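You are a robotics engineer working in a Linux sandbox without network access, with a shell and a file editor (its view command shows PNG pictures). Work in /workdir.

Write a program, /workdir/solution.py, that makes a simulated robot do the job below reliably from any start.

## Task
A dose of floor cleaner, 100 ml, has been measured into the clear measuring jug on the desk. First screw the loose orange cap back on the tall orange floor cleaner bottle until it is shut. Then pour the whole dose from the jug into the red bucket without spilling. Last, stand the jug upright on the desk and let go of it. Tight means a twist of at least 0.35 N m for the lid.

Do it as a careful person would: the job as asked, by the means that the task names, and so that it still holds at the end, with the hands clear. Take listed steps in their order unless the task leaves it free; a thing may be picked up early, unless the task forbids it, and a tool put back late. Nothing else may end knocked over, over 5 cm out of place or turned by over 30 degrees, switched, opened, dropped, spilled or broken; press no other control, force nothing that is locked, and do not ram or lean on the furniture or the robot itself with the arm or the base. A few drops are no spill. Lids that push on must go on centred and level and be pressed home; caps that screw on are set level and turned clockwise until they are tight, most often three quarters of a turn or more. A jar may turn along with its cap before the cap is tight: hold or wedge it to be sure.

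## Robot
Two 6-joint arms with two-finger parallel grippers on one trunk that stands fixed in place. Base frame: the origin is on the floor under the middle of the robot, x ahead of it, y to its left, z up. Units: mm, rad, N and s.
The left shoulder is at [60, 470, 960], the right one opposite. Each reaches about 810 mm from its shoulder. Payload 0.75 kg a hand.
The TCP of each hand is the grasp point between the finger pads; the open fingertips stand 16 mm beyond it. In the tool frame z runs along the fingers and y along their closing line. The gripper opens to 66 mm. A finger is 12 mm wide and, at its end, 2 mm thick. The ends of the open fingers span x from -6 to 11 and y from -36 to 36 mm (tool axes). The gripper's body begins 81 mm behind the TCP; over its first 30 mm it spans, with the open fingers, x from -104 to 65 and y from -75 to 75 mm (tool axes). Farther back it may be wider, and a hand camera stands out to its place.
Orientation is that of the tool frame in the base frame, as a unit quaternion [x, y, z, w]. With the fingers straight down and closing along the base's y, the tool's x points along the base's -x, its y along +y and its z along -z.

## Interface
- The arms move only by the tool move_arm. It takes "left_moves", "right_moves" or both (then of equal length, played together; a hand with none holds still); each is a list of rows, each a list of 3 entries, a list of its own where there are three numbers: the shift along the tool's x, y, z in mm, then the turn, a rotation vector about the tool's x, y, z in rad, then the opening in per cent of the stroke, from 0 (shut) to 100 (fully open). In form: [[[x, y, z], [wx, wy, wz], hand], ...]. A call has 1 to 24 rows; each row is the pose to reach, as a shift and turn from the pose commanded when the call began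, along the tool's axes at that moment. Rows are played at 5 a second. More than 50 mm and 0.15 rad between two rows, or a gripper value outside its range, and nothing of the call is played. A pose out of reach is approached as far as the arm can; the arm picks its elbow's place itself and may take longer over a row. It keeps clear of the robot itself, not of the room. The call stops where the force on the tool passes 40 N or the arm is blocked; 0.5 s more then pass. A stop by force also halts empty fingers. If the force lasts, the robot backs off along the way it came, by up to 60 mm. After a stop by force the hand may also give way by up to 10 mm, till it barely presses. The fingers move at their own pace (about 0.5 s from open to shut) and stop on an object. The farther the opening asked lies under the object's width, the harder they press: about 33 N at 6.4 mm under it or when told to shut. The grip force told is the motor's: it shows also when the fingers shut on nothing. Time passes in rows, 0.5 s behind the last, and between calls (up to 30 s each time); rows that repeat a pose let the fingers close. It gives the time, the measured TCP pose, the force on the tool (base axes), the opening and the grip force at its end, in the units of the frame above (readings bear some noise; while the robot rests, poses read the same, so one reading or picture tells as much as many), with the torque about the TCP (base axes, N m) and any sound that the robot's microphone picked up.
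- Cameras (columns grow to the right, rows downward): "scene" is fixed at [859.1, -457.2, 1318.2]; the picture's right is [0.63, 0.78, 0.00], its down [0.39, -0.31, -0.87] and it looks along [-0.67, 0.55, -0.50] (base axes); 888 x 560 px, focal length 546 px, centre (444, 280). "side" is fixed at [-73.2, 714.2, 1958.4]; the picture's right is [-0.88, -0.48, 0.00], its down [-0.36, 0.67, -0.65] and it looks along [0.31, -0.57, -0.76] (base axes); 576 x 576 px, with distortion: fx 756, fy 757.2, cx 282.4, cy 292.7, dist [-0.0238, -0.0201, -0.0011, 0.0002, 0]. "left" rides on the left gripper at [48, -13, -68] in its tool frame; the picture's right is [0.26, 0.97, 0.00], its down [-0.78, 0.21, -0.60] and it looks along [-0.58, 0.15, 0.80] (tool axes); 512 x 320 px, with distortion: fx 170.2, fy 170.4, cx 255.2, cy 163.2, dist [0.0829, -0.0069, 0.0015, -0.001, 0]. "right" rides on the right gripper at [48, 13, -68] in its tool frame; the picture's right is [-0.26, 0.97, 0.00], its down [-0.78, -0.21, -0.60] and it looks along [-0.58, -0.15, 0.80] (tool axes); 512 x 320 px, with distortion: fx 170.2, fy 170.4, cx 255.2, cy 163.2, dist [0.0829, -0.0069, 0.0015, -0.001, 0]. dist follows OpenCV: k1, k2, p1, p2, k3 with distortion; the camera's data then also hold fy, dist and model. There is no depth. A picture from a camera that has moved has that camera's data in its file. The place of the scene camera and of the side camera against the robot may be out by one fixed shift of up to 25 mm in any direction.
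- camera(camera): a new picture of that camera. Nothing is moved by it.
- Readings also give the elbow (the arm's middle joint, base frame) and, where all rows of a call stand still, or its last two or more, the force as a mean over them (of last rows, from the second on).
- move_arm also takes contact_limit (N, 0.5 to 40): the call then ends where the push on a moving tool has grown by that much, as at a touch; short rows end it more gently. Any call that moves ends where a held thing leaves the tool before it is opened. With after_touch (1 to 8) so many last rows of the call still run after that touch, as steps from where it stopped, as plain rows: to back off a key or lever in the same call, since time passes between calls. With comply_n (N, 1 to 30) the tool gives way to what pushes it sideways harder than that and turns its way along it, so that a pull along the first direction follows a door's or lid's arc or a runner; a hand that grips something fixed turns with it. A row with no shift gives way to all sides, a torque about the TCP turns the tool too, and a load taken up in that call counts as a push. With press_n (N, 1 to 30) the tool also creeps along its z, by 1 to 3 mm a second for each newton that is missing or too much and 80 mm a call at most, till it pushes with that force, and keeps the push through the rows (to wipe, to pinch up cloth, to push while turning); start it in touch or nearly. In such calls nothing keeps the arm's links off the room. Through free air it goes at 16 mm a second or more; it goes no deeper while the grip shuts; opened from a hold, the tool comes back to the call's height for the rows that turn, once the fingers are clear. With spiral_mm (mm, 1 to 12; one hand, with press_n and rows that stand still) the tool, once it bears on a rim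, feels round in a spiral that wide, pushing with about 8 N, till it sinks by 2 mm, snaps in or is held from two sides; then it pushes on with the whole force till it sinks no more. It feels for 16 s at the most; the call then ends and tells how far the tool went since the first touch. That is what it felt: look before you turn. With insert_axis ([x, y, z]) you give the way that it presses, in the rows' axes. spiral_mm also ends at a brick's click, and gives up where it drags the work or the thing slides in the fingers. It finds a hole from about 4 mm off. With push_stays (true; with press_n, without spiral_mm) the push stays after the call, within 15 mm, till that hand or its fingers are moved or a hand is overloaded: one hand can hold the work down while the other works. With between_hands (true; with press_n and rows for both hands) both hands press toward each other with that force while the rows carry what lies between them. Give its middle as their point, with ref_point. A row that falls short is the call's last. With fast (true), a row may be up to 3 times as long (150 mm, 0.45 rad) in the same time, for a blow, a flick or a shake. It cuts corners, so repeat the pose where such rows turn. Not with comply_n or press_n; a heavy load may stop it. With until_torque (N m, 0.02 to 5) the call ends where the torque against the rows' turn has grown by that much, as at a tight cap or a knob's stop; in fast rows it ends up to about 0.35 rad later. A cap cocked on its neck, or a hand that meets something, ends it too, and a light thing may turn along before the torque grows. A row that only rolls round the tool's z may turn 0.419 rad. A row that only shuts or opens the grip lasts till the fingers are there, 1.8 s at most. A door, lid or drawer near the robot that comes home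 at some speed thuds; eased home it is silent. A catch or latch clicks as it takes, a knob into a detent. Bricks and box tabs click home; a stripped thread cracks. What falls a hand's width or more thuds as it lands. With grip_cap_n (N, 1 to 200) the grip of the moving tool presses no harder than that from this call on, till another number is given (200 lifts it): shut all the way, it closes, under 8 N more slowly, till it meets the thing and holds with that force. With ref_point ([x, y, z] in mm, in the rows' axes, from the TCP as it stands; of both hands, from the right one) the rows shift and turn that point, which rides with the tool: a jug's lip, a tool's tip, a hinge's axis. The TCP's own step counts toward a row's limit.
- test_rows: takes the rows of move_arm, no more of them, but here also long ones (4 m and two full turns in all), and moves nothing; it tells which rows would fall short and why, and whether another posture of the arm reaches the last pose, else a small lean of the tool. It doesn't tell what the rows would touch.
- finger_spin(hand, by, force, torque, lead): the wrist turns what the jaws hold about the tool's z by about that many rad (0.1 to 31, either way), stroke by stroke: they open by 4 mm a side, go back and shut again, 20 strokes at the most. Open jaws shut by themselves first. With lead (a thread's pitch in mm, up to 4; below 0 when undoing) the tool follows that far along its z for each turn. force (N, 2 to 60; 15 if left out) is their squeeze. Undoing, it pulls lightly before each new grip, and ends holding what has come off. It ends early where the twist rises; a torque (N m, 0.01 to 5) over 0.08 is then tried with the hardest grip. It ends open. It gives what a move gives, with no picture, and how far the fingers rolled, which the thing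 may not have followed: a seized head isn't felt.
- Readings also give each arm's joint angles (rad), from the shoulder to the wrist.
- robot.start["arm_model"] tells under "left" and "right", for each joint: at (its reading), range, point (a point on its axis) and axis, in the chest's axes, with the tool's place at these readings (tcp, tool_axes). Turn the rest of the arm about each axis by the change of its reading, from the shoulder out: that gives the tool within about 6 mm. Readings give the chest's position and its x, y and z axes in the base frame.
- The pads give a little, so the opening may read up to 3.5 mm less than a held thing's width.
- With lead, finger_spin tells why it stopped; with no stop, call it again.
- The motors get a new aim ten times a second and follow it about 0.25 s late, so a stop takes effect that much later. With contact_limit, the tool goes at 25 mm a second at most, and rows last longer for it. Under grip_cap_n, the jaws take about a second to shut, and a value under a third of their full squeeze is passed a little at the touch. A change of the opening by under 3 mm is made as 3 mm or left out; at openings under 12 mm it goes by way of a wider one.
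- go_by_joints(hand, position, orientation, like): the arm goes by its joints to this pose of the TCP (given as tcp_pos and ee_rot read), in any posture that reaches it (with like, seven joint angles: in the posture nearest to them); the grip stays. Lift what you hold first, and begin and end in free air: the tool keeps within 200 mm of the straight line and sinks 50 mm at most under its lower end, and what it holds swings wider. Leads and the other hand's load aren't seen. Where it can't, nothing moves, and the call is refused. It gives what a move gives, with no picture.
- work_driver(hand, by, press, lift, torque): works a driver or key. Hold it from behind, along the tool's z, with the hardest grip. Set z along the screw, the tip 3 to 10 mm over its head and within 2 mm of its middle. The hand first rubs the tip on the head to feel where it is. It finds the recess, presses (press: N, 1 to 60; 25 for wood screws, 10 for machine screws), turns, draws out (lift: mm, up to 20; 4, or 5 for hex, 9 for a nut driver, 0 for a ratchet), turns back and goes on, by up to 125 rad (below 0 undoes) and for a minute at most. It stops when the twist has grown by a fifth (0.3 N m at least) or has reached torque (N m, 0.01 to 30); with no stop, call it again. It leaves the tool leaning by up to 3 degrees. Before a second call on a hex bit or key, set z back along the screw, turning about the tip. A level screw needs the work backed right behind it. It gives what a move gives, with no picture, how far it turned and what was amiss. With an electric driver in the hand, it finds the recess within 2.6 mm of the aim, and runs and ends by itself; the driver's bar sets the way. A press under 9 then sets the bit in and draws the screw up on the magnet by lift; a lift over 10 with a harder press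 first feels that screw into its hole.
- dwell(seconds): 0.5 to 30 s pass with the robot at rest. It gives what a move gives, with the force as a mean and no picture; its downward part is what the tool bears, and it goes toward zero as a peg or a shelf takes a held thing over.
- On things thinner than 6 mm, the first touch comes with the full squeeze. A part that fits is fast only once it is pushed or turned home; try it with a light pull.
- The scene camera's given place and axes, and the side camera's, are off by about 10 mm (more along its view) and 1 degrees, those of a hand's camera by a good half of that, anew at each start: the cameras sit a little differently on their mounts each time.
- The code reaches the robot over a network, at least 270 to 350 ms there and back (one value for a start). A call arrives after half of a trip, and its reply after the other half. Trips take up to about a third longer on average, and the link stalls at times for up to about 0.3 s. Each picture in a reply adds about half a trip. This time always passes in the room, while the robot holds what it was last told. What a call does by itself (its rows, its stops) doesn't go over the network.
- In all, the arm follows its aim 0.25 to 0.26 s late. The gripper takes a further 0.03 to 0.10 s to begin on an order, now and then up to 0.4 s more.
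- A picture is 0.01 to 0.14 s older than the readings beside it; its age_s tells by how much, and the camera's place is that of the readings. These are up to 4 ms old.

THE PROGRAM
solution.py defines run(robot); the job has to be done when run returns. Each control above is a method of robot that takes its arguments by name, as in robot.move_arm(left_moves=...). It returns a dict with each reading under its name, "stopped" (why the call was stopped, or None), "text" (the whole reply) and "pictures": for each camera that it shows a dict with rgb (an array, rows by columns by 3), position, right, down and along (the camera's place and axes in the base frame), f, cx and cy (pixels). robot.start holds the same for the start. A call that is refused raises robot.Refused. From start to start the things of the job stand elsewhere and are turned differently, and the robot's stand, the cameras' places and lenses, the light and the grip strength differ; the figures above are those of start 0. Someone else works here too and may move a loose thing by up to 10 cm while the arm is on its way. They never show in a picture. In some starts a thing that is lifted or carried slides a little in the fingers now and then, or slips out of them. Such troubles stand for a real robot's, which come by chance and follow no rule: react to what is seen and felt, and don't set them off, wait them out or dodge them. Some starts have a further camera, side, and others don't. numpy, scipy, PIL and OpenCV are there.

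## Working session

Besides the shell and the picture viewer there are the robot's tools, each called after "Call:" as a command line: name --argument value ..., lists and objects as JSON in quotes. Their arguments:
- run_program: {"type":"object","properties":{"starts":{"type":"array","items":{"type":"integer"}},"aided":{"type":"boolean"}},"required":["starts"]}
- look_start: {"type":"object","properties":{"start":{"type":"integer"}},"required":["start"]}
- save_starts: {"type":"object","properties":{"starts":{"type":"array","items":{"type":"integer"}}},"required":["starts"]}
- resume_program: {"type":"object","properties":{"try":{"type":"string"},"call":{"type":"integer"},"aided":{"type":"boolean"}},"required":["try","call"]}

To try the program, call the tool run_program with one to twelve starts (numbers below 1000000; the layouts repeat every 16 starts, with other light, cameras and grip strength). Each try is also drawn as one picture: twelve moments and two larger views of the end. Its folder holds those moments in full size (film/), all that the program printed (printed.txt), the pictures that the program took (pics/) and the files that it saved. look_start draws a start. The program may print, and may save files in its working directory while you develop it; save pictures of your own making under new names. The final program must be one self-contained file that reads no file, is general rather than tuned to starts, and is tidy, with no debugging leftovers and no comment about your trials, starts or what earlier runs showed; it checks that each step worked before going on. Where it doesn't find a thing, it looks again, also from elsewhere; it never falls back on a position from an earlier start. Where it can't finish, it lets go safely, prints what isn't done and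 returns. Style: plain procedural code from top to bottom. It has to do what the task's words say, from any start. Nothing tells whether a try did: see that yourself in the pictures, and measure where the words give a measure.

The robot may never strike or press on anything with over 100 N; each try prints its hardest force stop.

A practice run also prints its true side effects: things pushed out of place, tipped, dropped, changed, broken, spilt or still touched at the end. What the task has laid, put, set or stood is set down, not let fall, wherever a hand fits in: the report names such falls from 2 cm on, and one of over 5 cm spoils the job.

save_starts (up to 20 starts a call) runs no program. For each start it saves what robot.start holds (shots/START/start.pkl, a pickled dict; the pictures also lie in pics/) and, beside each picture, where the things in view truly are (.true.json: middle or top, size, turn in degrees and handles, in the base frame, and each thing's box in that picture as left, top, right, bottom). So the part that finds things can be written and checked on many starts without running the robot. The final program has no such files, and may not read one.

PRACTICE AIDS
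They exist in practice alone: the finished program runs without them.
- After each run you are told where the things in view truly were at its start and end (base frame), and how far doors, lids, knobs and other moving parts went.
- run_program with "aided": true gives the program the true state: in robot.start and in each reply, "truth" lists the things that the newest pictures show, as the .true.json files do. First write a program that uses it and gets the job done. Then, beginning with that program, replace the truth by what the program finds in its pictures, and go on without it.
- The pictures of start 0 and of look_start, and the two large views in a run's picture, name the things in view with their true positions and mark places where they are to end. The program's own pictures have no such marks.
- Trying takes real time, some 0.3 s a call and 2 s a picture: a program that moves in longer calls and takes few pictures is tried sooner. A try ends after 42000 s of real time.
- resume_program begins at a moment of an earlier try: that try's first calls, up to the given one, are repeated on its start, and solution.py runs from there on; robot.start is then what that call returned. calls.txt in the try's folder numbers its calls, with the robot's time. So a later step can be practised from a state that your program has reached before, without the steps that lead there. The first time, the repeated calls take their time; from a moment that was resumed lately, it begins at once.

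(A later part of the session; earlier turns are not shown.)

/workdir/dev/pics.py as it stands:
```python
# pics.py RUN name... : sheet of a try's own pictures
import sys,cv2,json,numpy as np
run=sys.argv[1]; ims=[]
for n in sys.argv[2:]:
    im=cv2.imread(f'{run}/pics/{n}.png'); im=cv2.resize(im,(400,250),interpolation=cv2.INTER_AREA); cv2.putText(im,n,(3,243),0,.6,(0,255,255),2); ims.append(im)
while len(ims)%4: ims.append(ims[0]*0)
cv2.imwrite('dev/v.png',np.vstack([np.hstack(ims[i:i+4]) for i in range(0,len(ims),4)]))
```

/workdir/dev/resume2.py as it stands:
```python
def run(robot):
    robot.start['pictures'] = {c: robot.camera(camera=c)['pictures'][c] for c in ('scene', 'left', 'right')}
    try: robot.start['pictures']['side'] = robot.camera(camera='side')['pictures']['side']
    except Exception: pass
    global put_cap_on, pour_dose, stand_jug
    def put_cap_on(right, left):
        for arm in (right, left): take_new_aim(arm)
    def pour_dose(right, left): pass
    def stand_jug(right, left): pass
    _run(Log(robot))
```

```bash
cd /workdir && cat src/c_find.py && ls runs/055_start8013/pics | sed -n '1,400p' | grep -E 'right.png' | tr '\n' ' ' && python3 dev/pics.py runs/055_start8013 178_right 230_right 281_right
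```

```text
# ---------------------------------------------------------------- finding the things

# Models of the things, with heights from the desk's top.
DESK = 730.0
SHUT = 'capped bottle'
MOUTH, NECK_TOP, CAP_SEAT = 236.0, 248.0, 231.0
CAP_HEIGHT, JUG_HEIGHT, BUCKET_HEIGHT = 24.0, 145.0, 265.0
BOTTLE_RINGS = [ring(a, MOUTH - depth, b, power) for depth, a, b, power in (
    (236, 43.5, 25.2, 2.6), (228, 48.9, 30.2, 2.6), (84, 49.2, 30.5, 2.6), (71, 47.9, 28.8, 2.6), (56, 42.2, 25.2, 2.5),
    (37, 30.1, 21.8, 2.3), (24, 22.7, 18.5, 2.1), (12, 16.5, 16.5, 2), (0, 16.5, 16.5, 2))]
HANDLE = np.array([[-r, 0, z] for r, z in ((67, 135), (73, 135), (79, 134), (85, 132), (90, 129), (94, 123), (96, 115),
                                           (97, 104), (97, 92), (97, 80), (97, 68), (97, 56), (97, 45))])
SPOUT = np.array([[r, 0, JUG_HEIGHT] for r in (62, 65, 68)])
JUG_WALL = np.vstack([ring(47, 0), ring(58, JUG_HEIGHT)])
JUG_RIM = ring(58.5, JUG_HEIGHT, n=144)[12:-11]
JUG_INSIDE = np.array([[x, y, z] for x, y, z in product(range(-57, 58, 3), range(-57, 58, 3), range(4, 100, 3))
                       if np.hypot(x, y) < 47 + 0.075 * z])
DOSE = 4300  # so many of these points lie in the liquid
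HEADINGS = np.radians(np.arange(0, 360, 2))
SOLIDS = dict(
    bucket=[np.vstack([ring(97, 0), ring(119, 252)]), np.vstack([ring(129.5, 252), ring(129.5, 262)])],
    bottle=[np.vstack(BOTTLE_RINGS[a:b]) for a, b in ((0, 6), (5, 8), (7, 9))],
    cap=[np.vstack([ring(19, 0), ring(19, 22), ring(17.5, CAP_HEIGHT)])],
    jug=[np.vstack([ring(46.2, 2), ring(48.4, 17.5)])])
SOLIDS[SHUT] = [*SOLIDS['bottle'][:2], SOLIDS['cap'][0] + CAP_SEAT * UP]
OVAL, LOW = ('bottle', SHUT), ('cap', 'jug')
COLOUR = {'bucket': 'red', 'bottle': 'labelled', SHUT: 'labelled', 'cap': 'orange', 'jug': 'blue'}
EDGE_COLOUR = dict(COLOUR, cap='warm')
ALIKE = 9  # so many neighbouring edge points err alike, and count as one
KNOWN_DOUBT, NEW_DOUBT = variances(4, 4, 0.12), variances(120, 120, 1.0)


def standing(points, spot):
    """Points of a thing's model when it stands on the desk at spot = (x, y, turn)."""
    c, s = np.cos(spot[2]), np.sin(spot[2])
    return points @ np.array([[c, s, 0], [-s, c, 0], [0, 0, 1]]) + [spot[0], spot[1], DESK]


def solid(name, spot):
    return [standing(part, spot) for part in SOLIDS[name]]


def fill(view, name, spot, shifts):
    """For each shift of a thing from its spot: how well its colour fills just its outline, and how much is in view."""
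    points, normal = outline(view, solid(name, spot), 30)
    inset = normal * np.maximum(1.8, 5 * view['focal'][0] / np.linalg.norm(points - view['p'], axis=1))[:, None]
    uv = project(view, points + shifts[:, None])
    clear, colour = sample(view['clear'], uv), view[COLOUR[name]]
    inner = (sample(colour, uv - inset) + sample(colour, uv - 2.2 * inset)) / 2
    return (clear * (inner - sample(colour, uv + inset))).mean(1), clear.mean(1)


def level_shifts(radius, step):
    steps = np.arange(-radius, radius + 1, step)
    return np.array(list(product(steps, steps, [0.0])))


def search(view, name, near, radius, turns, step):
    """The best spot for a thing within radius of near, after its score."""
    shifts, found = level_shifts(radius, step), []
    for turn in turns:
        filled, clear = fill(view, name, (*near[:2], turn), shifts)
        score = filled / np.maximum(clear, 0.6)
        found.append((score.max(), np.r_[near[:2] + shifts[score.argmax(), :2], turn]))
    return max(found, key=itemgetter(0))


def search_desk(view, name):
    """Search all of the desk that the arms can work on."""
    turns = np.arange(8 if name in OVAL else 1) * np.pi / 8
    tiles = product(range(260, 561, 100), range(-400, 401, 100))
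    spot = max((search(view, name, tile, 50, turns[::2], 7) for tile in tiles), key=itemgetter(0))[1]
    return search(view, name, spot, 12, turns, 3)


def placed(view, fix):
    """The view with its camera shifted by fix[:3] and turned by fix[3:]."""
    return dict(view, p=view['p'] + fix[:3], R=rot(fix[3:]) @ view['R'])


def edge_model(view, name, spot):
    """Model points of a thing's edges in this view, with their normals and the colour that ends there."""
    points, normal = outline(view, solid(name, spot), 50 if name in OVAL else 90)
    points, eye = ((p - at_height(spot, DESK)) @ rot_z(spot[2]) for p in (points, view['p']))
    used, rim, colour = np.full(len(points), True), None, None
    if name == 'bottle' and eye[2] > MOUTH + 30:
        rim = ring(15.4 if eye[2] < MOUTH + 160 else 16.5, MOUTH)  # from close by, the inner edge is the clearer one
    elif name == 'jug' and np.linalg.norm(eye - JUG_HEIGHT * UP) < 230:
        at_rim = points + (eye - points) * (JUG_HEIGHT - points[:, 2:]) / (eye[2] - points[:, 2:])
        used, rim, colour = np.hypot(*at_rim.T[:2]) < 55, JUG_RIM, 'glint'  # through the wall the dose looks smaller
    edges = [(points[used], normal[used], EDGE_COLOUR[name])] if used.any() else []
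    if rim is not None:
        uv = project(view, standing(rim, spot))
        edges.append((rim, normals(uv, uv + np.gradient(uv, axis=0)), colour))
    return edges


def fit(view, spots, known, doubt, start):
    """Fit the camera's fix, which has the covariance doubt, and the things' spots to the edges in the picture.

    Gives the fix, its covariance, the spots and, for each thing, the shares of its edges in view and matched."""
    names = list(spots)
    prior = np.concatenate([np.zeros(6), *spots.values()])
    doubt = block_diag(doubt, *(KNOWN_DOUBT if name in known else NEW_DOUBT for name in names))
    x = np.r_[start, prior[6:]]

    def where(x, k, points):
        return standing(points, x[6 + 3 * k:9 + 3 * k])

    def misses(x):
        camera = placed(view, x[:6])
        return np.concatenate([((project(camera, where(x, k, points)) - edge) * normal).sum(1)
                               for k, points, normal, edge in found]) / noise

    for span in (10, 7, 5, 3, 3, 3):
        seen, found, facts = placed(view, x[:6]), [], []
        for k, name in enumerate(names):
            for points, normal, colour in edge_model(seen, name, x[6 + 3 * k:9 + 3 * k]):
                uv = project(seen, where(x, k, points))
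                per_mm = view['focal'][0] / np.linalg.norm(where(x, k, points) - seen['p'], axis=1)
                edge, weight = find_edges(view, uv, normal, span, colour)
                found.append((k, points, normal, edge))
                facts.append([np.full(len(uv), k), sample(view['clear'], uv), weight,
                              np.hypot(0.15 * span, 0.5 * per_mm)])
        owner, clear, weight, noise = np.hstack(facts)
        x, left_over = solve(lambda x: misses(x) * weight, x, prior, doubt / ALIKE)
    matched = (np.abs(misses(x)) < 3.5) & (weight > 0)
    return (x[:6], ALIKE * left_over[:6, :6], {name: x[6 + 3 * k:9 + 3 * k] for k, name in enumerate(names)},
            {name: (clear[owner == k].mean(), matched[owner == k].mean()) for k, name in enumerate(names)})


def outline_match(view, points, shifts, colour):
    """For each shift of a convex solid that is seen from close by: how clearly the colour ends at its outline."""
    rim, normal = hull(view, points, 72)
    uv = project(view, rim + shifts[:, None])
    step = sample(view[colour], uv - 1.5 * normal) - sample(view[colour], uv + 1.5 * normal)
    return (sample(view['clear'], uv) * np.sqrt(step.clip(0))).mean(1)


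def find_mouth(view, points, reach=9):
    """How far the bottle's dark mouth, seen from close by, is from these points. None if it is not there."""
    rim, normal = hull(view, points, 72)
    steps, doubt, fits = np.arange(-reach, reach + 0.1, 1.5), np.eye(3) * (reach / 3) ** 2, []

    def misses(shift):
        return ((project(view, rim + shift) - edge) * normal).sum(1)

    for depth in steps[::2]:
        shifts = np.array(list(product(steps, steps, [depth]))) @ view['R'].T
        shift = shifts[outline_match(view, points, shifts, 'dark').argmax()]
        for span in (3, 2, 2):
            edge, weight = find_edges(view, project(view, rim + shift), normal, span, 'dark')
            shift = solve(lambda shift: misses(shift) * weight / (0.2 * span), shift, np.zeros(3), doubt)[0]
        fits.append((np.mean(weight * np.exp(-misses(shift) ** 2)) - 0.03 * np.sum((shift / reach) ** 2), shift))
    match, shift = max(fits, key=itemgetter(0))
    return shift if match > 0.15 else None


def find_slide(view, points, axes, colour, play):
    """How far a held solid with these axes lies below where its points have it. It may lie aside by up to play."""
    aside = np.arange(-play, play + 0.1, 1.5)
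    shifts = np.array(list(product(aside, aside, np.arange(-45.0, 15.0))))
    match = outline_match(view, points, shifts @ axes.T, colour) - ((shifts / [60, 60, 200]) ** 2).sum(1)
    return -shifts[match.argmax(), 2]


def jug_stands(view, spot):
    """Whether the empty jug's floor, which is greyer than the desk, lies flat near this spot."""
    points, normal = hull(view, standing(ring(46.2, 2), spot), 48)
    inset = normal * np.maximum(2, 6 * view['focal'][0] / np.linalg.norm(points - view['p'], axis=1))[:, None]
    uv = project(view, points + level_shifts(42, 3)[:, None])
    clear = sample(view['clear'], uv)
    greyer = sample(view['navy'], uv - inset) > sample(view['navy'], uv + inset) + 0.02
    return ((clear * greyer).sum(1) / np.maximum(clear.sum(1), 30)).max() > 0.66


def handle_votes(view, spots):
    """Votes for and against each heading of the jug, by the faint ridge of haze that its handle and spout make."""
    spot, votes = spots['jug'], 0.0
    nearer = [name for name in spots if name not in LOW and np.linalg.norm(spots[name][:2] - view['p'][:2])
              < np.linalg.norm(spot[:2] - view['p'][:2]) + 30]
    clear = hidden_by(view, [part for name in nearer for part in solid(name, spots[name])], 1)['clear']
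    clear *= 0.35 + 0.65 * hidden_by(view, [standing(JUG_WALL, spot)], 0)['clear']
    for middle in (HANDLE[:6], HANDLE[6:], SPOUT):
        points = np.array([standing(middle, (*spot[:2], turn)) for turn in HEADINGS])
        uv, scale = project(view, points), view['focal'][0] / ((points - view['p']) @ view['R'][:, 2]).clip(20)
        along = np.gradient(uv, axis=1)
        across = normals(uv, uv + along) * scale[..., None]
        slack = np.array([0.0] if middle is SPOUT else [-4.0, 0.0, 4.0])
        places = uv + np.multiply.outer(np.add.outer([0, 16, -16], slack), across)
        haze = sample(view['haze'], places)
        left, right = haze[0] - haze[1:]
        on_liquid = sample(view['blue'], places[1:]).min(0) > 0.7
        either_way = np.minimum(np.abs(left), np.abs(right)) * (left * right > 0)
        ridge = np.where(on_liquid, either_way, np.minimum(left, right))
        in_view = sample(clear, places[0]) * sample(view['clear'], places).min(0)
        weight = np.minimum(np.linalg.norm(along, axis=2) / (4 * scale), 1) * in_view
        votes = votes + (((np.clip(ridge / 0.06, 0, 1) - 0.3) * weight).sum(2) - np.abs(slack)[:, None] / 16).max(0)
    return votes


def jug_heading(votes):
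    """The heading of the jug's spout that has the most votes, and its lead over the other headings."""
    apart = wrap(HEADINGS - HEADINGS[votes.argmax()])
    weight = np.maximum(votes - votes.max() + 0.25 * np.ptp(votes), 0) * (np.abs(apart) < 0.25) + 1e-9 * (apart == 0)
    lead = votes.max() - votes[np.abs(apart) > 0.4].max()
    return wrap(HEADINGS[votes.argmax()] + apart @ weight / weight.sum()), lead


def match_things(view, known, wanted, doubt, tip):
    """Search and fit the things, with the camera at first tipped by so much. Gives a score and the fit."""
    spots, start = dict(known), np.r_[0, 0, 0, tip]
    if known:
        spread = np.sqrt(max(doubt[0, 0], doubt[1, 1]) + 200 ** 2 * max(doubt[3, 3], doubt[4, 4]) + KNOWN_DOUBT[0, 0])
        shifts = level_shifts(min(3 * spread, 75), 3)
        score = sum(fill(placed(view, start), name, spot, shifts)[0] for name, spot in known.items())
        start[:3] = -shifts[(score - 0.02 * np.sum((shifts / spread) ** 2, 1)).argmax()]
    for name in sorted(wanted, key=lambda name: name in LOW):
        tall = [part for other in spots if name in LOW and other not in LOW for part in solid(other, spots[other])]
        score, spot = search_desk(hidden_by(placed(view, start), tall, 1), name)
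        if score > 0.38:
            spots[name] = spot
    while spots:
        fix, left_over, fitted, shares = fit(view, spots, known, doubt, start)
        match = {name: matched / max(in_view, 0.2 if name in known else 0.4)
                 for name, (in_view, matched) in shares.items()}
        worst = min(match, key=match.get)
        if match[worst] > 0.4:
            score = sum(np.sqrt(matched) for _, matched in shares.values()) - 0.02 * fix @ np.linalg.solve(doubt, fix)
            return score, fix, left_over, fitted
        del spots[worst]
    return -np.inf, np.zeros(6), doubt, {}


def find_things(view, known, wanted, doubt):
    """Find the known things near their spots, which tells where the camera truly is, and the wanted ones anywhere.

    Gives the camera's fix, its covariance and the spots of the things found."""
    tips = [(0, 0, 0)]
    if doubt[3, 3] + doubt[4, 4] > 0.03 ** 2:
        tips += [(0.045, 0, 0), (-0.045, 0, 0), (0, 0.045, 0), (0, -0.045, 0)]
    return max((match_things(view, known, wanted, doubt, tip) for tip in tips), key=itemgetter(0))[1:]


000_right.png 007_right.png 010_right.png 014_right.png 020_right.png 067_right.png 070_right.png 076_right.png 082_right.png 093_right.png 097_right.png 143_right.png 145_right.png 148_right.png 150_right.png 152_right.png 178_right.png 191_right.png 193_right.png 195_right.png 198_right.png 200_right.png 230_right.png 246_right.png 248_right.png 250_right.png 252_right.png 254_right.png 281_right.png 296_right.png 298_right.png 300_right.png 302_right.png 304_right.png 330_right.png 342_right.png 344_right.png 372_right.png 378_right.png 414_right.png 416_right.png 
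```

```bash
cd /workdir && cat src/b_pic.py && cat dev/env.py && cat dev/log.py dev/wrap.py
```

```text
# ---------------------------------------------------------------- pictures

def make_view(picture):
    """A picture with its camera model and maps of how orange, red and blue each pixel is."""
    u, _, vt = np.linalg.svd(np.column_stack([picture['right'], picture['down'], picture['along']]))
    image = picture['rgb'].astype(np.float32)
    r, g, b = cv2.split(cv2.GaussianBlur(image, (0, 0), 0.7) + 6)
    warm, yellow, cold = (r - g) / (r + g), (g - b) / (g + b), (b - r) / (b + r)
    warm += np.clip((r - 252) / 6, 0, 1) * np.clip(yellow - 0.26, 0, 1)  # overexposed orange looks yellow
    orange = np.clip(np.minimum((warm - 0.12) / 0.15, (yellow - 0.18) / 0.25), 0, 1)
    return dict(image=image, p=np.array(picture['position'], float), R=u @ vt,
                focal=np.array([picture['f'], picture.get('fy', picture['f'])]),
                centre=np.array([picture['cx'], picture['cy']]), dist=np.array(picture.get('dist', np.zeros(5)), float),
                orange=orange, labelled=cv2.morphologyEx(orange, cv2.MORPH_CLOSE, np.ones((7, 7))),
                red=np.clip(np.minimum((warm - 0.2) / 0.2, (0.28 - yellow) / 0.15), 0, 1),
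                blue=np.interp(cold, [-0.25, -0.05, 0.15], [0, 0.4, 1]).astype(np.float32),
                warm=np.clip((warm - 0.06) / 0.2, 0, 1), navy=-yellow, redness=1.4 * (image[..., 0] - image[..., 1]),
                dark=1 - np.sqrt(image.max(2) / 255),
                haze=np.log(b + 20) - 0.6 * np.log(r + 20), clear=np.pad(np.ones_like(r)[3:-3, 3:-3], 3))


def project(view, points):
    """Where these points lie in the picture."""
    X = (points - view['p']) @ view['R']
    depth = np.maximum(X[..., 2], 0.35 * np.hypot(X[..., 0], X[..., 1]) + 1e-6)
    x, y = X[..., 0] / depth, X[..., 1] / depth
    k1, k2, p1, p2, k3 = view['dist']
    q = np.minimum(x * x + y * y, 4)
    s = 1 + q * (k1 + q * (k2 + q * k3))
    return view['centre'] + view['focal'] * np.stack([x * s + 2 * p1 * x * y + p2 * (q + 2 * x * x),
                                                      y * s + 2 * p2 * x * y + p1 * (q + 2 * y * y)], -1)


def sample(image, uv):
    flat = uv.reshape(-1, 2).astype(np.float32)
    block = np.resize(flat, (len(flat) // 1000 + 1, 1000, 2))
    values = cv2.remap(image, block, None, cv2.INTER_LINEAR, borderMode=cv2.BORDER_REPLICATE)
    return values.reshape((-1,) + image.shape[2:])[:len(flat)].reshape(uv.shape[:-1] + image.shape[2:])


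def hidden_by(view, parts, border=3):
    """The view with whatever lies behind these convex parts marked as not clear."""
    clear = view['clear'].copy()
    for part in parts:
        cv2.fillConvexPoly(clear, cv2.convexHull(np.round(project(view, part)).astype(np.int32)), 0.0)
    return dict(view, clear=cv2.erode(clear, np.ones((2 * border + 1,) * 2)))


def normals(uv, ahead):
    along = unit(ahead - uv)
    return np.stack([along[..., 1], -along[..., 0]], -1)


def hull(view, points, n):
    """n evenly spread points on the convex outline of a solid, and their outward normals in the picture."""
    uv = project(view, points)
    k = cv2.convexHull(uv.astype(np.float32), returnPoints=False, clockwise=False)[:, 0]
    k = np.r_[k, k[0]]
    length = np.r_[0, np.cumsum(np.linalg.norm(np.diff(uv[k], axis=0), axis=1) + 1e-9)]
    s = (np.arange(n) + 0.5) / n * length[-1]
    i = np.searchsorted(length, s) - 1
    share = ((s - length[i]) / (length[i + 1] - length[i]))[:, None]
    return points[k[i]] * (1 - share) + points[k[i + 1]] * share, normals(uv[k[i]], uv[k[i + 1]])


def outline(view, parts, n):
    """The outline of several convex parts taken together."""
    hulls = [hull(view, part, n) for part in parts]
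    points, normal = np.vstack([h[0] for h in hulls]), np.vstack([h[1] for h in hulls])
    uv = project(view, points)
    depth = ((uv * normal).sum(1) - uv @ normal.T).reshape(len(uv), len(parts), n).min(2)
    outer = depth.max(1) < 0.3
    return points[outer], normal[outer]


def find_edges(view, uv, normal, span, colour):
    """The clearest step along each normal, and its weight.

    With a colour, only steps out of that colour count; 'glint' asks for a thin bright line instead."""
    t = np.arange(-span - 1.5, span + 1.51, 0.25)
    line = uv[:, None] + normal[:, None] * t[:, None]
    profile = np.atleast_3d(sample(view['redness' if colour == 'warm' else 'image'], line))
    step = np.linalg.norm(profile[:, 2:-10] - profile[:, 10:-2], axis=2)
    if colour == 'glint':
        step = (profile[:, 6:-6] - np.maximum(profile[:, :-12], profile[:, 12:])).sum(2).clip(0)
    elif colour:
        inner, outer = (np.maximum(sample(view[colour], line), sample(view[colour], line + d * normal[:, None]))
                        for d in (-2, 2))
        step *= np.clip(3 * (inner[:, :-12] - outer[:, 12:]), 0, 1)
    t = t[6:-6]
    k, top = step.argmax(1), step.max(1)
    w = np.maximum(step - 0.7 * top[:, None], 0) * (np.abs(t - t[k][:, None]) < 2) + 1e-9
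    edge = uv + normal * ((w * t).sum(1) / w.sum(1))[:, None]
    clear = (sample(view['clear'], uv) > 0.9) & (sample(view['clear'], edge) > 0.9)
    return edge, np.clip((top - 6) / 20, 0, 1) * (k > 0) * (k < len(t) - 1) * clear


import sys; sys.path.insert(0,'/workdir/dev')
from tools import *
import time
for _f in sorted(glob.glob('/workdir/src/*.py')): exec(compile(open(_f).read(),_f,'exec'))
def shot(st):
    S=pickle.load(open(f'/workdir/shots/{st}/start.pkl','rb')); T={}
    for f in glob.glob(f'/workdir/shots/{st}/pics/*.true.json'):
        for t in json.load(open(f))['things']: T[t['name']]=t
    return S,spots_of(T.values())
def spots_of(ts):
    o={}
    for t in ts:
        k={'cleaner bottle':'bottle','measuring jug':'jug','bucket':'bucket','lid':'cap'}.get(t['name'])
        if k:
            o[k]=np.r_[t['centre'][:2],np.radians(t['yaw'])]
            if k=='jug': o[k][2]+=np.pi; o[k][:2]+=14.7*toward(o[k][2])[:2]
    return o
def overlay(view,fix,spots,s=1,box=None):
    v=placed(view,fix); im=view['image'].astype(np.uint8); off=(0,0)
    if box is not None: im=im[box[1]:box[3],box[0]:box[2]]; off=box[:2]
    im=big(im,s)
    for n,sp in spots.items():
        for pts,nr,c in edge_model(v,n,sp):
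            uv=project(v,standing(pts,sp)); draw(im,uv[sample(view['clear'],uv)>.5][::2],s,off=off,dots=True)
    return im

CAPS={0:(320,-230),1:(320,-180),2:(370,-130),3:(320,-180),4:(370,-130),5:(320,-180),6:(270,-230),7:(320,-130),8:(320,-130),9:(270,-230),10:(320,-180),11:(320,-180),12:(370,-180),13:(270,-230),14:(320,-130),15:(320,-180)}
def layout(st):
    T=shot(st)[1]; T['cap']=np.r_[CAPS[st],0.]; return T
class Fake:
    def __init__(s,L): s.start=L[0][2]; s.pic=None
    def camera(s,camera): return s.pic
def replay(run):
    """yields (i, camera name, arm (or right), truth spots) at each camera call, with arms read up to there"""
    L=load(run); rb=Fake(L); A=dict(zip(SIDE,make_arms(rb)))
    for i,(n,kw,o) in enumerate(L):
        if n=='camera':
            rb.pic=o; yield i,kw['camera'],A.get(kw['camera'],A['right']),spots_of(o.get('truth') or [])
        else:
            for a in A.values(): read(a,o)
def moves(run,a=0,b=None):
    for i,(n,kw,o) in list(enumerate(load(run)))[a:b]:
        if n=='camera': print(i,'cam',kw['camera'])
        else:
            h='left' if 'left_moves' in kw or kw.get('hand')=='left' else 'right'
            print(i,n[:4],h,o[h+'_tcp_pos'],'F',o[h+'_force'],'Tz',o[h+'_wrist_torque'][2],'w',o[h+'_gripper_width'],(o['stopped'] or '')[:40])

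class Replayer:
    """a robot that answers with the logged replies, in order"""
    class Refused(Exception): pass
    def __init__(s,run): s.L=load(run); s.start=s.L[0][2]; s.n=0; s.last=s.start
    def __getattr__(s,name):
        def call(**kw):
            s.n+=1
            if s.n<len(s.L) and s.L[s.n][0]=='refused': raise s.Refused(s.L[s.n][2])
            if s.n>=len(s.L) or s.L[s.n][0]!=name: raise StopIteration(f'diverged at {s.n} {name}')
            return s.L[s.n][2]
        return call
def cases(pat='*'):
    for f in sorted(glob.glob(f'/workdir/dev/cases/{pat}.pkl')): yield from pickle.load(open(f,'rb'))
def view_of(c): return dict(make_view(c['pic']),p=c['p'],R=c['R'],clear=c['clear'].astype(np.float32))
def story(run,a=0,b=None,what=('lid','cleaner bottle')):
    for i,(n,kw,o) in list(enumerate(load(run)))[a:b]:
        if n=='refused': print(i,'refused',o[:80]); continue
        T={t['name']:t for t in o.get('truth') or []}
        s=' '.join('%s %s y%s t%s'%(w.split()[-1][:3],str(np.round(T[w]['centre']).astype(int).tolist()).replace(' ',''),T[w].get('yaw'),T[w].get('tilt')) for w in what if w in T)
        if n=='camera': print(i,'cam',kw['camera'][0],s); continue
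        h='left' if 'left_moves' in kw or kw.get('hand')=='left' else 'right'
        print(i,h[0].upper()+str(len(kw.get(h+'_moves',[]))),*[str(np.round(o[h+k]).astype(int).tolist()).replace(' ','') for k in ('_tcp_pos','_force')],'q2 %.2f'%o[h+'_joint angles'][3],'w%.0f'%o[h+'_gripper_width'],'STOP' if o['stopped'] else '',s)
import pickle
class Log:
    def __init__(self, robot):
        self.r = robot; self.start = robot.start; self.Refused = robot.Refused; self.n = 0; self.last = robot.start
        self.f = open('log.pkl', 'wb'); pickle.dump(('start', {}, robot.start), self.f)
    def __getattr__(self, name):
        fn = getattr(self.r, name)
        def call(**kw):
            try: out = fn(**kw)
            except self.Refused as e: pickle.dump(('refused', kw, str(e)), self.f); self.n += 1; raise
            self.n += 1
            if name != 'camera': self.last = out
            if name != 'camera' and (out.get('stopped') and 'torque grew' not in out['stopped'] or 'out of reach' in out['text']): print(' !%d' % self.n, (out.get('stopped') or ': reach').split(': ')[1][:22], end=';')
            pickle.dump((name, kw, out), self.f); self.f.flush()
            return out
        return call
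_run, _feel, _blue, _stroke, _hook, _grasp = run, feel_down, check_jug, stroke, hook_cap, grasp
AH = []
def tru(arm):
    return {t['name'].split()[-1]: t for t in arm['robot'].last.get('truth') or []}
def hook_cap(right, R, ahead, neck):
    AH[:] = [ahead]; ok = _hook(right, R, ahead, neck); AH.clear(); print(' hook', ok, '#%d' % right['robot'].n); return ok
def feel_down(arm, lowest):
    r = _feel(arm, lowest); o = ' f%s%.0f' % ('' if r else '-no', arm['p'][2] - lowest)
    if AH and 'truth' in arm['robot'].start:
        T = {t['name'].split()[-1]: t for t in arm['robot'].r.camera(camera='right').get('truth') or []}
        if 'lid' in T and 'bottle' in T:
            c = np.array(T['lid']['centre']); d = c - T['bottle']['centre']
            o += ' u%.0f s%.0f z%.0f t%d' % (d @ AH[0], d @ np.cross(UP, AH[0]), c[2], T['lid'].get('tilt', -1))
    print(o, end=';'); return r
def check_jug(left):
    b = _blue(left); print(' %d/%.3f' % b, end=''); return b
def stroke(right, rest, turn):
    r = _stroke(right, rest, turn); print(' %.2f%s' % (r[0], '!' * r[1]), end=''); return r
def grasp(arm, name, width):
    try: _grasp(arm, name, width)
    finally: print(' %s#%d w%.1f' % (name, arm['robot'].n, arm['width']), end=';')
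def run(robot): _run(Log(robot))
```

View /workdir/dev/v.png

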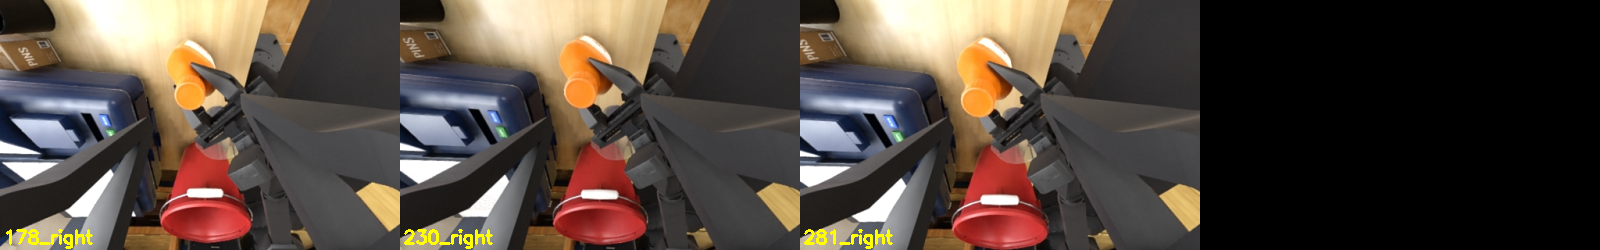

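```bash
cd /workdir && sed -n '100,300p' runs/055_start8013/calls.txt | cut -c1-70 | awk '{printf "%s | ", $0} END {print ""}' | cut -c1-5000; cat src/f_move.py; sed -n 1,107p src/d_kin.py
```

```text
100 158.0 s move_arm | 101 159.5 s move_arm | 102 160.8 s move_arm | 103 162.1 s move_arm | 104 163.4 s move_arm | 105 164.5 s move_arm | 106 165.6 s move_arm | 107 166.7 s move_arm | 108 167.8 s move_arm | 109 169.1 s move_arm | 110 170.1 s move_arm | 111 171.2 s move_arm | 112 172.3 s move_arm | 113 174.2 s move_arm | 114 176.1 s move_arm | 115 180.8 s move_arm | 116 181.1 s camera | 117 182.0 s camera | 118 186.8 s move_arm | 119 187.1 s camera | 120 189.8 s move_arm | 121 190.2 s camera | 122 193.8 s move_arm | 123 194.1 s camera | 124 198.4 s move_arm | 125 198.8 s camera | 126 201.9 s move_arm | 127 202.3 s camera | 128 207.6 s move_arm | 129 213.1 s move_arm | 130 213.5 s camera | 131 216.9 s move_arm | 132 217.3 s camera | 133 223.6 s move_arm | 134 228.1 s move_arm | 135 228.4 s camera | 136 229.1 s camera | 137 229.7 s camera | 138 231.6 s move_arm | 139 232.9 s move_arm | 140 234.2 s move_arm | 141 235.4 s move_arm | 142 235.7 s camera | 143 237.7 s move_arm | 144 239.0 s move_arm | 145 241.0 s move_arm | 146 242.9 s move_arm | 147 248.4 s move_arm | 148 248.8 s camera | 149 249.4 s camera | 150 250.0 s camera | 151 255.8 s move_arm | 152 257.5 s move_arm | 153 259.4 s move_arm | 154 261.1 s move_arm | 155 266.7 s move_arm | 156 272.4 s move_arm | 157 273.7 s move_arm | 158 275.6 s move_arm | 159 276.0 s camera | 160 276.8 s camera | 161 281.5 s move_arm | 162 281.8 s camera | 163 284.4 s move_arm | 164 284.8 s camera | 165 288.3 s move_arm | 166 288.7 s camera | 167 292.9 s move_arm | 168 293.2 s camera | 169 296.4 s move_arm | 170 296.9 s camera | 171 302.1 s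 move_arm | 172 307.7 s move_arm | 173 308.0 s camera | 174 311.3 s move_arm | 175 311.7 s camera | 176 317.8 s move_arm | 177 321.7 s move_arm | 178 322.1 s camera | 179 322.7 s camera | 180 323.3 s camera | 181 325.0 s move_arm | 182 326.3 s move_arm | 183 327.6 s move_arm | 184 328.9 s move_arm | 185 329.3 s camera | 186 331.0 s move_arm | 187 332.3 s move_arm | 188 333.7 s move_arm | 189 334.9 s move_arm | 190 336.2 s move_arm | 191 337.5 s move_arm | 192 338.8 s move_arm | 193 340.6 s move_arm | 194 342.5 s move_arm | 195 347.9 s move_arm | 196 348.3 s camera | 197 348.9 s camera | 198 349.5 s camera | 199 351.5 s move_arm | 200 353.1 s move_arm | 201 358.8 s move_arm | 202 359.9 s move_arm | 203 361.6 s move_arm | 204 363.6 s move_arm | 205 365.3 s move_arm | 206 371.0 s move_arm | 207 376.7 s move_arm | 208 377.9 s move_arm | 209 379.5 s move_arm | 210 379.9 s camera | 211 380.7 s camera | 212 385.4 s move_arm | 213 385.8 s camera | 214 388.4 s move_arm | 215 388.9 s camera | 216 392.4 s move_arm | 217 392.8 s camera | 218 397.1 s move_arm | 219 397.5 s camera | 220 400.7 s move_arm | 221 401.0 s camera | 222 406.2 s move_arm | 223 411.7 s move_arm | 224 412.1 s camera | 225 415.2 s move_arm | 226 415.6 s camera | 227 421.8 s move_arm | 228 426.1 s move_arm | 229 426.5 s camera | 230 427.1 s camera | 231 427.6 s camera | 232 429.4 s move_arm | 233 430.7 s move_arm | 234 432.1 s move_arm | 235 432.5 s camera | 236 434.2 s move_arm | 237 435.5 s move_arm | 238 436.8 s move_arm | 239 438.1 s move_arm | 240 439.4 s move_arm | 241 441.2 s move_arm | 242 443.1 s move_arm | 243 448.6 s move_arm | 244 449.0 s camera | 245 449.6 s camera | 246 450.2 s camera | 247 452.4 s move_arm | 248 454.3 s move_arm | 249 460.0 s move_arm | 250 461.7 s move_arm | 251 463.5 s move_arm |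 252 465.2 s move_arm | 253 470.9 s move_arm | 254 476.6 s move_arm | 255 477.9 s move_arm | 256 479.5 s move_arm | 257 479.9 s camera | 258 480.7 s camera | 259 485.6 s move_arm | 260 485.9 s camera | 261 488.4 s move_arm | 262 488.8 s camera | 263 492.4 s move_arm | 264 492.7 s camera | 265 496.9 s move_arm | 266 497.3 s camera | 267 500.4 s move_arm | 268 500.8 s camera | 269 506.0 s move_arm | 270 511.5 s move_arm | 271 511.9 s camera | 272 515.2 s move_arm | 273 515.6 s camera | 274 521.6 s move_arm | 275 526.0 s move_arm | 276 526.3 s camera | 277 527.0 s camera | 278 527.6 s camera | 279 529.5 s move_arm | 280 530.7 s move_arm | 281 532.0 s move_arm | 282 532.4 s camera | 283 534.2 s move_arm | 284 535.4 s move_arm | 285 536.7 s move_arm | 286 538.0 s move_arm | 287 539.3 s move_arm | 288 541.0 s move_arm | 289 542.9 s move_arm | 290 548.6 s move_arm | 291 549.0 s camera | 292 549.6 s camera | 293 550.2 s camera | 294 556.0 s move_arm | 295 557.6 s move_arm | 296 559.7 s move_arm | 297 561.3 s move_arm | 298 567.0 s move_arm | 299 572.7 s move_arm | 300 574.8 s move_arm | 
# ---------------------------------------------------------------- moving an arm

BIAS_DOUBT = variances(0.022, 0.01, 0.012, 0.035, 0.03, 0.028)


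def make_arms(robot):
    """The right and the left arm. They share what is known of the things."""
    things, memory, arms = {}, dict(turned=0.0, alarms=[]), []
    for hand in SIDE:
        backdrops = [picture['rgb'] for camera, picture in robot.start['pictures'].items() if camera == hand]
        arm = dict(robot=robot, hand=hand, things=things, memory=memory, grip=100.0, opening=OPEN, load=None,
                   bias=np.zeros(6), doubt=BIAS_DOUBT, mount=np.zeros(6), backdrops=backdrops,
                   lag_up=np.array([3, 0, 5, 2, 4, 4]) / 1000, lag_down=np.array([-5, -36, -17, -2, -6, -6]) / 1000)
        read(arm, robot.start)
        arm['aim'] = arm['q']
        arms.append(arm)
    arms[0]['other'], arms[1]['other'] = arms[1], arms[0]
    return arms


def read(arm, reply):
    """Take over the arm's readings. Each joint truly stands a bias from its reading, which the camera finds out."""
    hand = arm['hand']
    q = np.delete(np.array(reply[hand + '_joint angles'], float), 2)
    arm['reply'], arm['q'], arm['width'] = reply, q + arm['bias'], reply[hand + '_gripper_width']
    p, arm['R'] = forward(hand, arm['q'])
    arm['p'] = p + reply[hand + '_tcp_pos'] - forward(hand, q)[0]


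def play(arm, aims, **options):
    """Command a row of joint angles. False if the call was stopped."""
    hand, robot = arm['hand'], arm['robot']
    way = [arm['aim'] - arm['bias']]
    for aim in np.clip(aims - arm['bias'], LOWEST + 0.02, HIGHEST - 0.02):
        (p0, R0), (p1, R1) = forward(hand, way[-1]), forward(hand, aim)
        n = int(max(np.linalg.norm(p1 - p0) / 42, np.linalg.norm(rot_vector(R0.T @ R1)) / 0.135)) + 1
        way += list(np.linspace(way[-1], aim, n + 1)[1:])
    for k in range(1, len(way), 24):
        part, (p0, R0) = way[k:k + 24], forward(hand, way[k - 1])
        rows = [[((p - p0) @ R0).tolist(), rot_vector(R0.T @ R).tolist(), float(arm['grip'])]
                for p, R in zip(*forward(hand, np.array(part)))]
        reply = robot.move_arm(**{hand + '_moves': rows}, **options)
        read(arm, reply)
        arm['aim'] = part[-1] + arm['bias']
        if reply['stopped']:
            after_stop(arm, reply)
            return False
        if 'out of reach' in reply['text']:
            take_new_aim(arm)
            return False
    return True


def after_stop(arm, reply):
    """After a stop the commanded pose is the measured one, and the joints lag alike both ways."""
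    arm['aim'], arm['lag_up'] = arm['q'], (arm['lag_up'] - arm['lag_down']) / 2
    arm['lag_down'] = -arm['lag_up']
    if 'left the tool' in reply['stopped'] and arm['load']:
        lose_load(arm)


def lose_load(arm):
    name, arm['load'] = arm['load']['name'], None
    raise Failed(f'the {name} slipped out of the fingers')


def take_new_aim(arm):
    """Command the pose where the hand is, so that the commanded pose is known again."""
    q = arm['q'] - arm['bias'] + (arm['lag_up'] + arm['lag_down']) / 2
    p, R = forward(arm['hand'], q)
    read(arm, arm['robot'].go_by_joints(hand=arm['hand'], position=p.tolist(), like=np.insert(q, 2, 0).tolist(),
                                        orientation=Rotation.from_matrix(R).as_quat().tolist()))
    arm['aim'] = q + arm['bias']


def nearest(path, arm):
    """How far along a joint path the arm has got."""
    return min(range(len(path)), key=lambda k: np.linalg.norm(path[k] - arm['q']), default=0)


def follow(arm, path, free=True, **options):
    """Move along a joint path, leading each soft joint by the lag that it has in its direction of motion.

    The lags are learnt again after each move through free air."""
    q, lag, sense, aims = arm['q'], arm['aim'] - arm['q'], np.zeros(6), []
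    for goal in path:
        moving = np.abs(goal - q) > 0.0012
        sense = np.where(moving, np.sign(goal - q), sense)
        lag = np.where(sense > 0, arm['lag_up'], np.where(sense < 0, arm['lag_down'], lag))
        q = np.where(moving, goal, q)
        aims.append(q + lag)
    done = play(arm, aims + aims[-1:], **options)
    if arm['load']:
        arm['load']['trail'] += list(path if done else path[:nearest(path, arm)])
    if done and free:
        seen = np.clip(arm['aim'] - arm['q'], [-0.02, -0.09, -0.06, -0.04, -0.04, -0.03], 0.04)
        arm['lag_up'] = np.where(sense > 0, seen, np.maximum(arm['lag_up'], seen))
        arm['lag_down'] = np.where(sense < 0, seen, np.minimum(arm['lag_down'], seen))
    return done


def glide(arm, pose, step=25.0, exact=False):
    """Move the tool straight to a pose through free air; if exact, correct until it is there."""
    p, R = within_reach(arm['hand'], pose, arm['bias'])
    path = inverse(arm['hand'], line([(arm['p'], arm['R']), (p, R)], step))
    if np.abs(np.diff(path, axis=0)).max() > 0.8:
        raise Failed('a joint would have to turn right round')
    move(arm, path[1:])
    for allowed in (1.0, 1.3, 1.8, 3.0, 4.0, 4.0) * exact:
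        if np.linalg.norm(arm['p'] - p) > allowed:
            move(arm, path[-1:])


def move(arm, path):
    """Follow a joint path through free air.

    After a stop that a stretched elbow's friction explains, the arm goes on for as long as it gains ground."""
    to_go = []
    while len(path) and not follow(arm, path):
        path = path[nearest(path, arm):]
        to_go.append(len(path))
        if not stretch(arm['q'][None]) or to_go.count(len(path)) > 4:
            raise Failed(f"the {arm['hand']} arm was stopped on its way")


def balls_of(arm):
    return place_balls(arm['hand'], arm['q'], hand_balls(arm['width']))


def travel(arm, pose):
    """Go round the things and the other arm to a pose."""
    goal = inverse(arm['hand'], [within_reach(arm['hand'], pose, arm['bias'])])[0]
    ends = np.clip([arm['q'], goal], LOWEST + BENT + 0.06, HIGHEST - 0.06)
    gap, path = find_route(arm['hand'], *ends, hand_balls(arm['width']), arm['things'], balls_of(arm['other']))
    if gap < 0:
        raise Failed(f"there is no clear way for the {arm['hand']} arm")
    move(arm, np.vstack([path[1:-1], goal]))


def park(arm):
    p = np.array([250.0, -440.0 * SIDE[arm['hand']], 1170.0])
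    if np.linalg.norm(arm['p'] - p) > 20:
        travel(arm, (p, hand_down(0.0)))


def set_grip(arm, width):
    """Set the opening in mm, with 0 to squeeze."""
    arm['grip'], arm['opening'] = width / 0.66, width or arm['opening']
    play(arm, [arm['aim']] * 4)


def feel_down(arm, lowest):
    """Sink in short steps until the hand stays behind for longer than friction holds it. False if it gets to lowest."""
    heights = [arm['p'][2]]
    while heights[-1] > lowest:
        here, below = inverse(arm['hand'], [(arm['p'], arm['R']), (arm['p'] - 1.5 * UP, arm['R'])])
        moved = play(arm, [arm['aim'] + below - here])
        heights.append(arm['p'][2])
        if not moved or len(heights) > 6 and heights[-6] - heights[-1] < 1.8:
            return True
    return False


# ---------------------------------------------------------------- the arms' geometry

SIDE = {'right': 1, 'left': -1}
UPPER_ARM, FOREARM, HAND, CRANK = 305.9, 300.0, 199.7, 0.196
LOWEST = np.array([-3.054, -1.815, CRANK, -3.054, 0.15, -3.054])
HIGHEST = np.array([3.054, 1.221, 3.106, 3.054, 2.199, 3.054])
BENT = np.array([0, 0, 0.3, 0, 0, 0])  # a straighter elbow cannot be steered finely


def shoulder(hand):
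    return np.array([60.0, -470.0 * SIDE[hand], 960.0])


def links(hand, q):
    """Elbow, wrist and tool axes for one or many sets of six joint angles."""
    q0, q1, q2, q3, q4, q5 = (q * [SIDE[hand], 1, 1, SIDE[hand], 1, SIDE[hand]]).T
    elbow = shoulder(hand) + UPPER_ARM * (rot_z(q0) @ rot_y(q1 + CRANK))[..., 2]
    forearm = rot_z(q0) @ rot_y(q1 + q2)
    return elbow, elbow + FOREARM * forearm[..., 2], forearm @ rot_z(q3) @ rot_y(q4) @ rot_z(q5)


def forward(hand, q):
    _, wrist, R = links(hand, q)
    return wrist + HAND * R[..., 2], R


def inverse(hand, poses):
    """Joint angles for a row of poses, with the elbow up and the wrist bent down. Too far overstretches the elbow."""
    p, R = np.array([pose[0] for pose in poses], float), np.array([pose[1] for pose in poses])
    d = p - HAND * R[..., 2] - shoulder(hand)
    cosine = ((d ** 2).sum(1) - UPPER_ARM ** 2 - FOREARM ** 2) / (2 * UPPER_ARM * FOREARM)
    bend = np.where(cosine < 1, np.arccos(np.clip(cosine, -1, 1)), 1 - cosine)
    q0 = heading(d)
    q1 = np.arctan2(np.hypot(d[:, 0], d[:, 1]), d[:, 2]) - CRANK
    q1 -= np.arctan2(FOREARM * np.sin(bend), UPPER_ARM + FOREARM * np.cos(bend))
    M = (rot_z(q0) @ rot_y(q1 + bend + CRANK)).transpose(0, 2, 1) @ R
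    q3, q4, q5 = heading(M[:, :, 2]), np.arccos(np.clip(M[:, 2, 2], -1, 1)), heading(M[:, 2] * [-1, 1, 1])
    return np.column_stack([SIDE[hand] * q0, q1, bend + CRANK, SIDE[hand] * q3, q4, SIDE[hand] * q5])


def hand_down(yaw, lean=0.0):
    """Tool axes with the fingers down and leaning toward the heading yaw; the camera is on the other side."""
    return rot_z(yaw) @ rot_y(np.pi - lean)


def line(poses, step=20.0, turn=0.1):
    """Poses at short steps along straight lines through the given ones."""
    out = [poses[0]]
    for (p0, R0), (p1, R1) in zip(poses, poses[1:]):
        w = rot_vector(R0.T @ R1)
        n = int(np.ceil(max(np.linalg.norm(p1 - p0) / step, np.linalg.norm(w) / turn, 1)))
        shares = np.arange(1, n + 1)[:, None] / n
        out += zip(p0 + (p1 - p0) * shares, R0 @ rot(w * shares))
    return out


def joint_line(postures, turn=0.1):
    """Joint angles at short steps along straight lines through the given ones."""
    out = [postures[0]]
    for a, b in zip(postures, postures[1:]):
        n = int(np.linalg.norm((b - a) * [1.6, 1.6, 1.4, 1, 1, 1]) / turn) + 1
        out += list(np.linspace(a, b, n + 1)[1:])
    return np.array(out)


def hand_balls(width):
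    """Balls (x, y, z, radius in tool axes) that cover the gripper; the first FINGER_BALLS are its fingers."""
    h = width / 2
    fingers = [(4, h + 2, 8, 6), (3, h + 6, -10, 13), (12, h + 12, -32, 15), (-8, h + 12, -32, 15)]
    body = [(14, h + 15, -57, 18), (-14, h + 15, -57, 18), (0, 57, -90, 23), (0, 22, -92, 26), (52, 10, -80, 18)]
    pairs = [(x, s * y, z, r) for x, y, z, r in fingers + body for s in (-1, 1)]
    return np.array(pairs + [(-88, 0, -118, 31), (-48, 0, -125, 23), (0, 0, -125, 38), (0, 0, -165, 36)], float)


FINGER_BALLS = 8


def place_balls(hand, path, balls):
    """Centres (pose, ball, xyz) and radii of the tool's balls and of the forearm along a joint path."""
    elbow, wrist, R = links(hand, np.atleast_2d(path))
    on_tool = wrist[:, None] + (balls[:, :3] + HAND * UP) @ R.transpose(0, 2, 1)
    on_forearm = wrist[:, None] + (elbow - wrist)[:, None] * np.linspace(0, 1, 8)[:, None]
    return np.concatenate([on_tool, on_forearm], 1), np.r_[balls[:, 3], np.full(8, 38.0)]


def joint_room(path):
    """How far a joint path keeps from the joints' ends and the wrist from the shoulder's axis; negative if it jumps."""
    ends = np.minimum(path - LOWEST - BENT, HIGHEST - path)
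    outward = np.sin(path[:, 1] + CRANK) + np.sin(path[:, 1] + path[:, 2])
    return min(ends.min(), outward.min() - 0.25, 0.8 - np.abs(np.diff(path, axis=0)).max(initial=0))


def stretch(path):
    """How far the elbow straightens into the range where its friction reads as a large force."""
    return max(0.0, 1.2 - path[:, 2].min())


def within_reach(hand, pose, bias=0.0, margin=0.0):
    """The pose, with the tool tipped outward as little as it takes for the arm to get there."""
    p, R = pose
    axis = np.cross(R[:, 2], toward(heading(p - shoulder(hand))))
    for angle in np.arange(0, 0.5, 0.01):
        if joint_room(inverse(hand, [(p, rot(angle * axis) @ R)]) - bias) > margin:
            return p, rot(angle * axis) @ R
    raise Failed('a pose is out of reach')
```

```bash
cd /workdir && cat dev/build.sh && cat > dev/dumplook.py <<'EOF'
_ft, _nlook = find_things, [0]
def find_things(view, known, wanted, doubt):
    out = _ft(view, known, wanted, doubt)
    if known:
        _nlook[0] += 1
        with open('looks.pkl', 'ab') as f:
            pickle.dump(dict(rgb=view['image'].astype(np.uint8), cam={k: view[k] for k in ('p', 'R', 'focal', 'centre', 'dist')}, clear=view['clear'] > 0.5,
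                             known={k: v.copy() for k, v in known.items()}, wanted=list(wanted), doubt=doubt, out=out), f)
        if set(known) - set(out[2]): print(' L%d miss %s' % (_nlook[0], sorted(set(known) - set(out[2]))), end=';')
    return out
EOF
dev/build.sh dev/log.py dev/wrap.py dev/dumplook.py dev/resume2.py; wc -l solution.py
```

```text
#!/bin/sh
cd /workdir && cat $(for f in src/*.py; do echo $f; done) "$@" > solution.py && python3 -m py_compile solution.py && rm -rf __pycache__
1624 solution.py
```

Call:
resume_program --try "055_start8013" --call 115 --aided true

```text
start 8013: the program ran to its end; ended at 398 s after 100 calls; force stops 0; side effects: none; picture: runs/056_start8013/film.png
truly, at the start (base frame, mm): cleaner bottle middle [386.0, -197.0, 854.0], turned -141.0 degrees; measuring jug middle [295.0, -10.0, 802.0], turned 180.0 degrees; bucket middle [340.0, 200.0, 862.0], turned 5.0 degrees; office desk top [350.0, 30.0, 730.0], turned -90.0 degrees; keyboard save key middle [385.0, -472.0, 746.0], slid to -0.0 (shut 0.0, open 2.0); keyboard print key middle [381.0, -524.0, 746.0], slid to -0.0 (shut 0.0, open 2.0); keyboard space key middle [388.0, -420.0, 746.0], slid to -0.0 (shut 0.0, open 2.0); keyboard v key middle [411.0, -470.0, 746.0], slid to -0.0 (shut 0.0, open 2.0); keyboard b key middle [410.0, -489.0, 746.0], slid to -0.0 (shut 0.0, open 2.0); keyboard c key middle [412.0, -451.0, 746.0], slid to -0.0 (shut 0.0, open 2.0); keyboard n key middle [408.0, -508.0, 746.0], slid to -0.0 (shut 0.0, open 2.0); keyboard x key middle [414.0, -432.0, 746.0], slid to -0.0 (shut 0.0, open 2.0); keyboard m key middle [407.0, -527.0, 746.0], slid to -0.0 (shut 0.0, open 2.0); keyboard z key middle [415.0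, -413.0, 746.0], slid to -0.0 (shut 0.0, open 2.0); keyboard g key middle [429.0, -486.0, 746.0], slid to -0.0 (shut 0.0, open 2.0); keyboard f key middle [430.0, -467.0, 746.0], slid to -0.0 (shut 0.0, open 2.0)
truly, at the end (base frame, mm): cleaner bottle middle [392.0, -194.0, 854.0], turned 146.0 degrees; measuring jug middle [295.0, -10.0, 802.0], turned 180.0 degrees; bucket middle [340.0, 200.0, 862.0], turned 5.0 degrees; office desk top [350.0, 30.0, 730.0], turned -90.0 degrees; lid middle [392.0, -194.0, 970.0], turned 72.0 degrees; bucket handle middle [350.0, 76.0, 968.0], turned to 93.0 degrees (shut 93.0, open -93.0); keyboard save key middle [385.0, -472.0, 746.0], slid to -0.0 (shut 0.0, open 2.0); keyboard space key middle [388.0, -420.0, 746.0], slid to -0.0 (shut 0.0, open 2.0)
truly, parts that move: keyboard save key slides from 0 (shut) to 2 (open) mm: -0 at the start, -0 to -0 on the way, -0 at the end; keyboard print key slides from 0 (shut) to 2 (open) mm: -0 at the start, -0 to -0 on the way, -0 at the end; keyboard space key slides from 0 (shut) to 2 (open) mm: -0 at the start, -0 to -0 on the way, -0 at the end; keyboard v key slides from 0 (shut) to 2 (open) mm: -0 at the start, -0 to -0 on the way, -0 at the end; keyboard b key slides from 0 (shut) to 2 (open) mm: -0 at the start, -0 to -0 on the way, -0 at the end; keyboard c key slides from 0 (shut) to 2 (open) mm: -0 at the start, -0 to -0 on the way, -0 at the end; keyboard n key slides from 0 (shut) to 2 (open) mm: -0 at the start, -0 to -0 on the way, -0 at the end; keyboard x key slides from 0 (shut) to 2 (open) mm: -0 at the start, -0 to -0 on the way, -0 at the end
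 L1 miss ['capped bottle']; L2 miss ['capped bottle']; L3 miss ['capped bottle']; L4 miss ['capped bottle']; L8 miss ['bucket', 'capped bottle', 'jug'];Trouble in screwing the cap tight: the capped bottle is not where it was.
 L11 miss ['capped bottle']; L13 miss ['bucket', 'jug']; L14 miss ['bucket', 'jug']; L15 miss ['jug']; L16 miss ['jug']; 2.39 2.35 0.21!The cap is tight, the dose is in the bucket and the jug stands on the desk.
```

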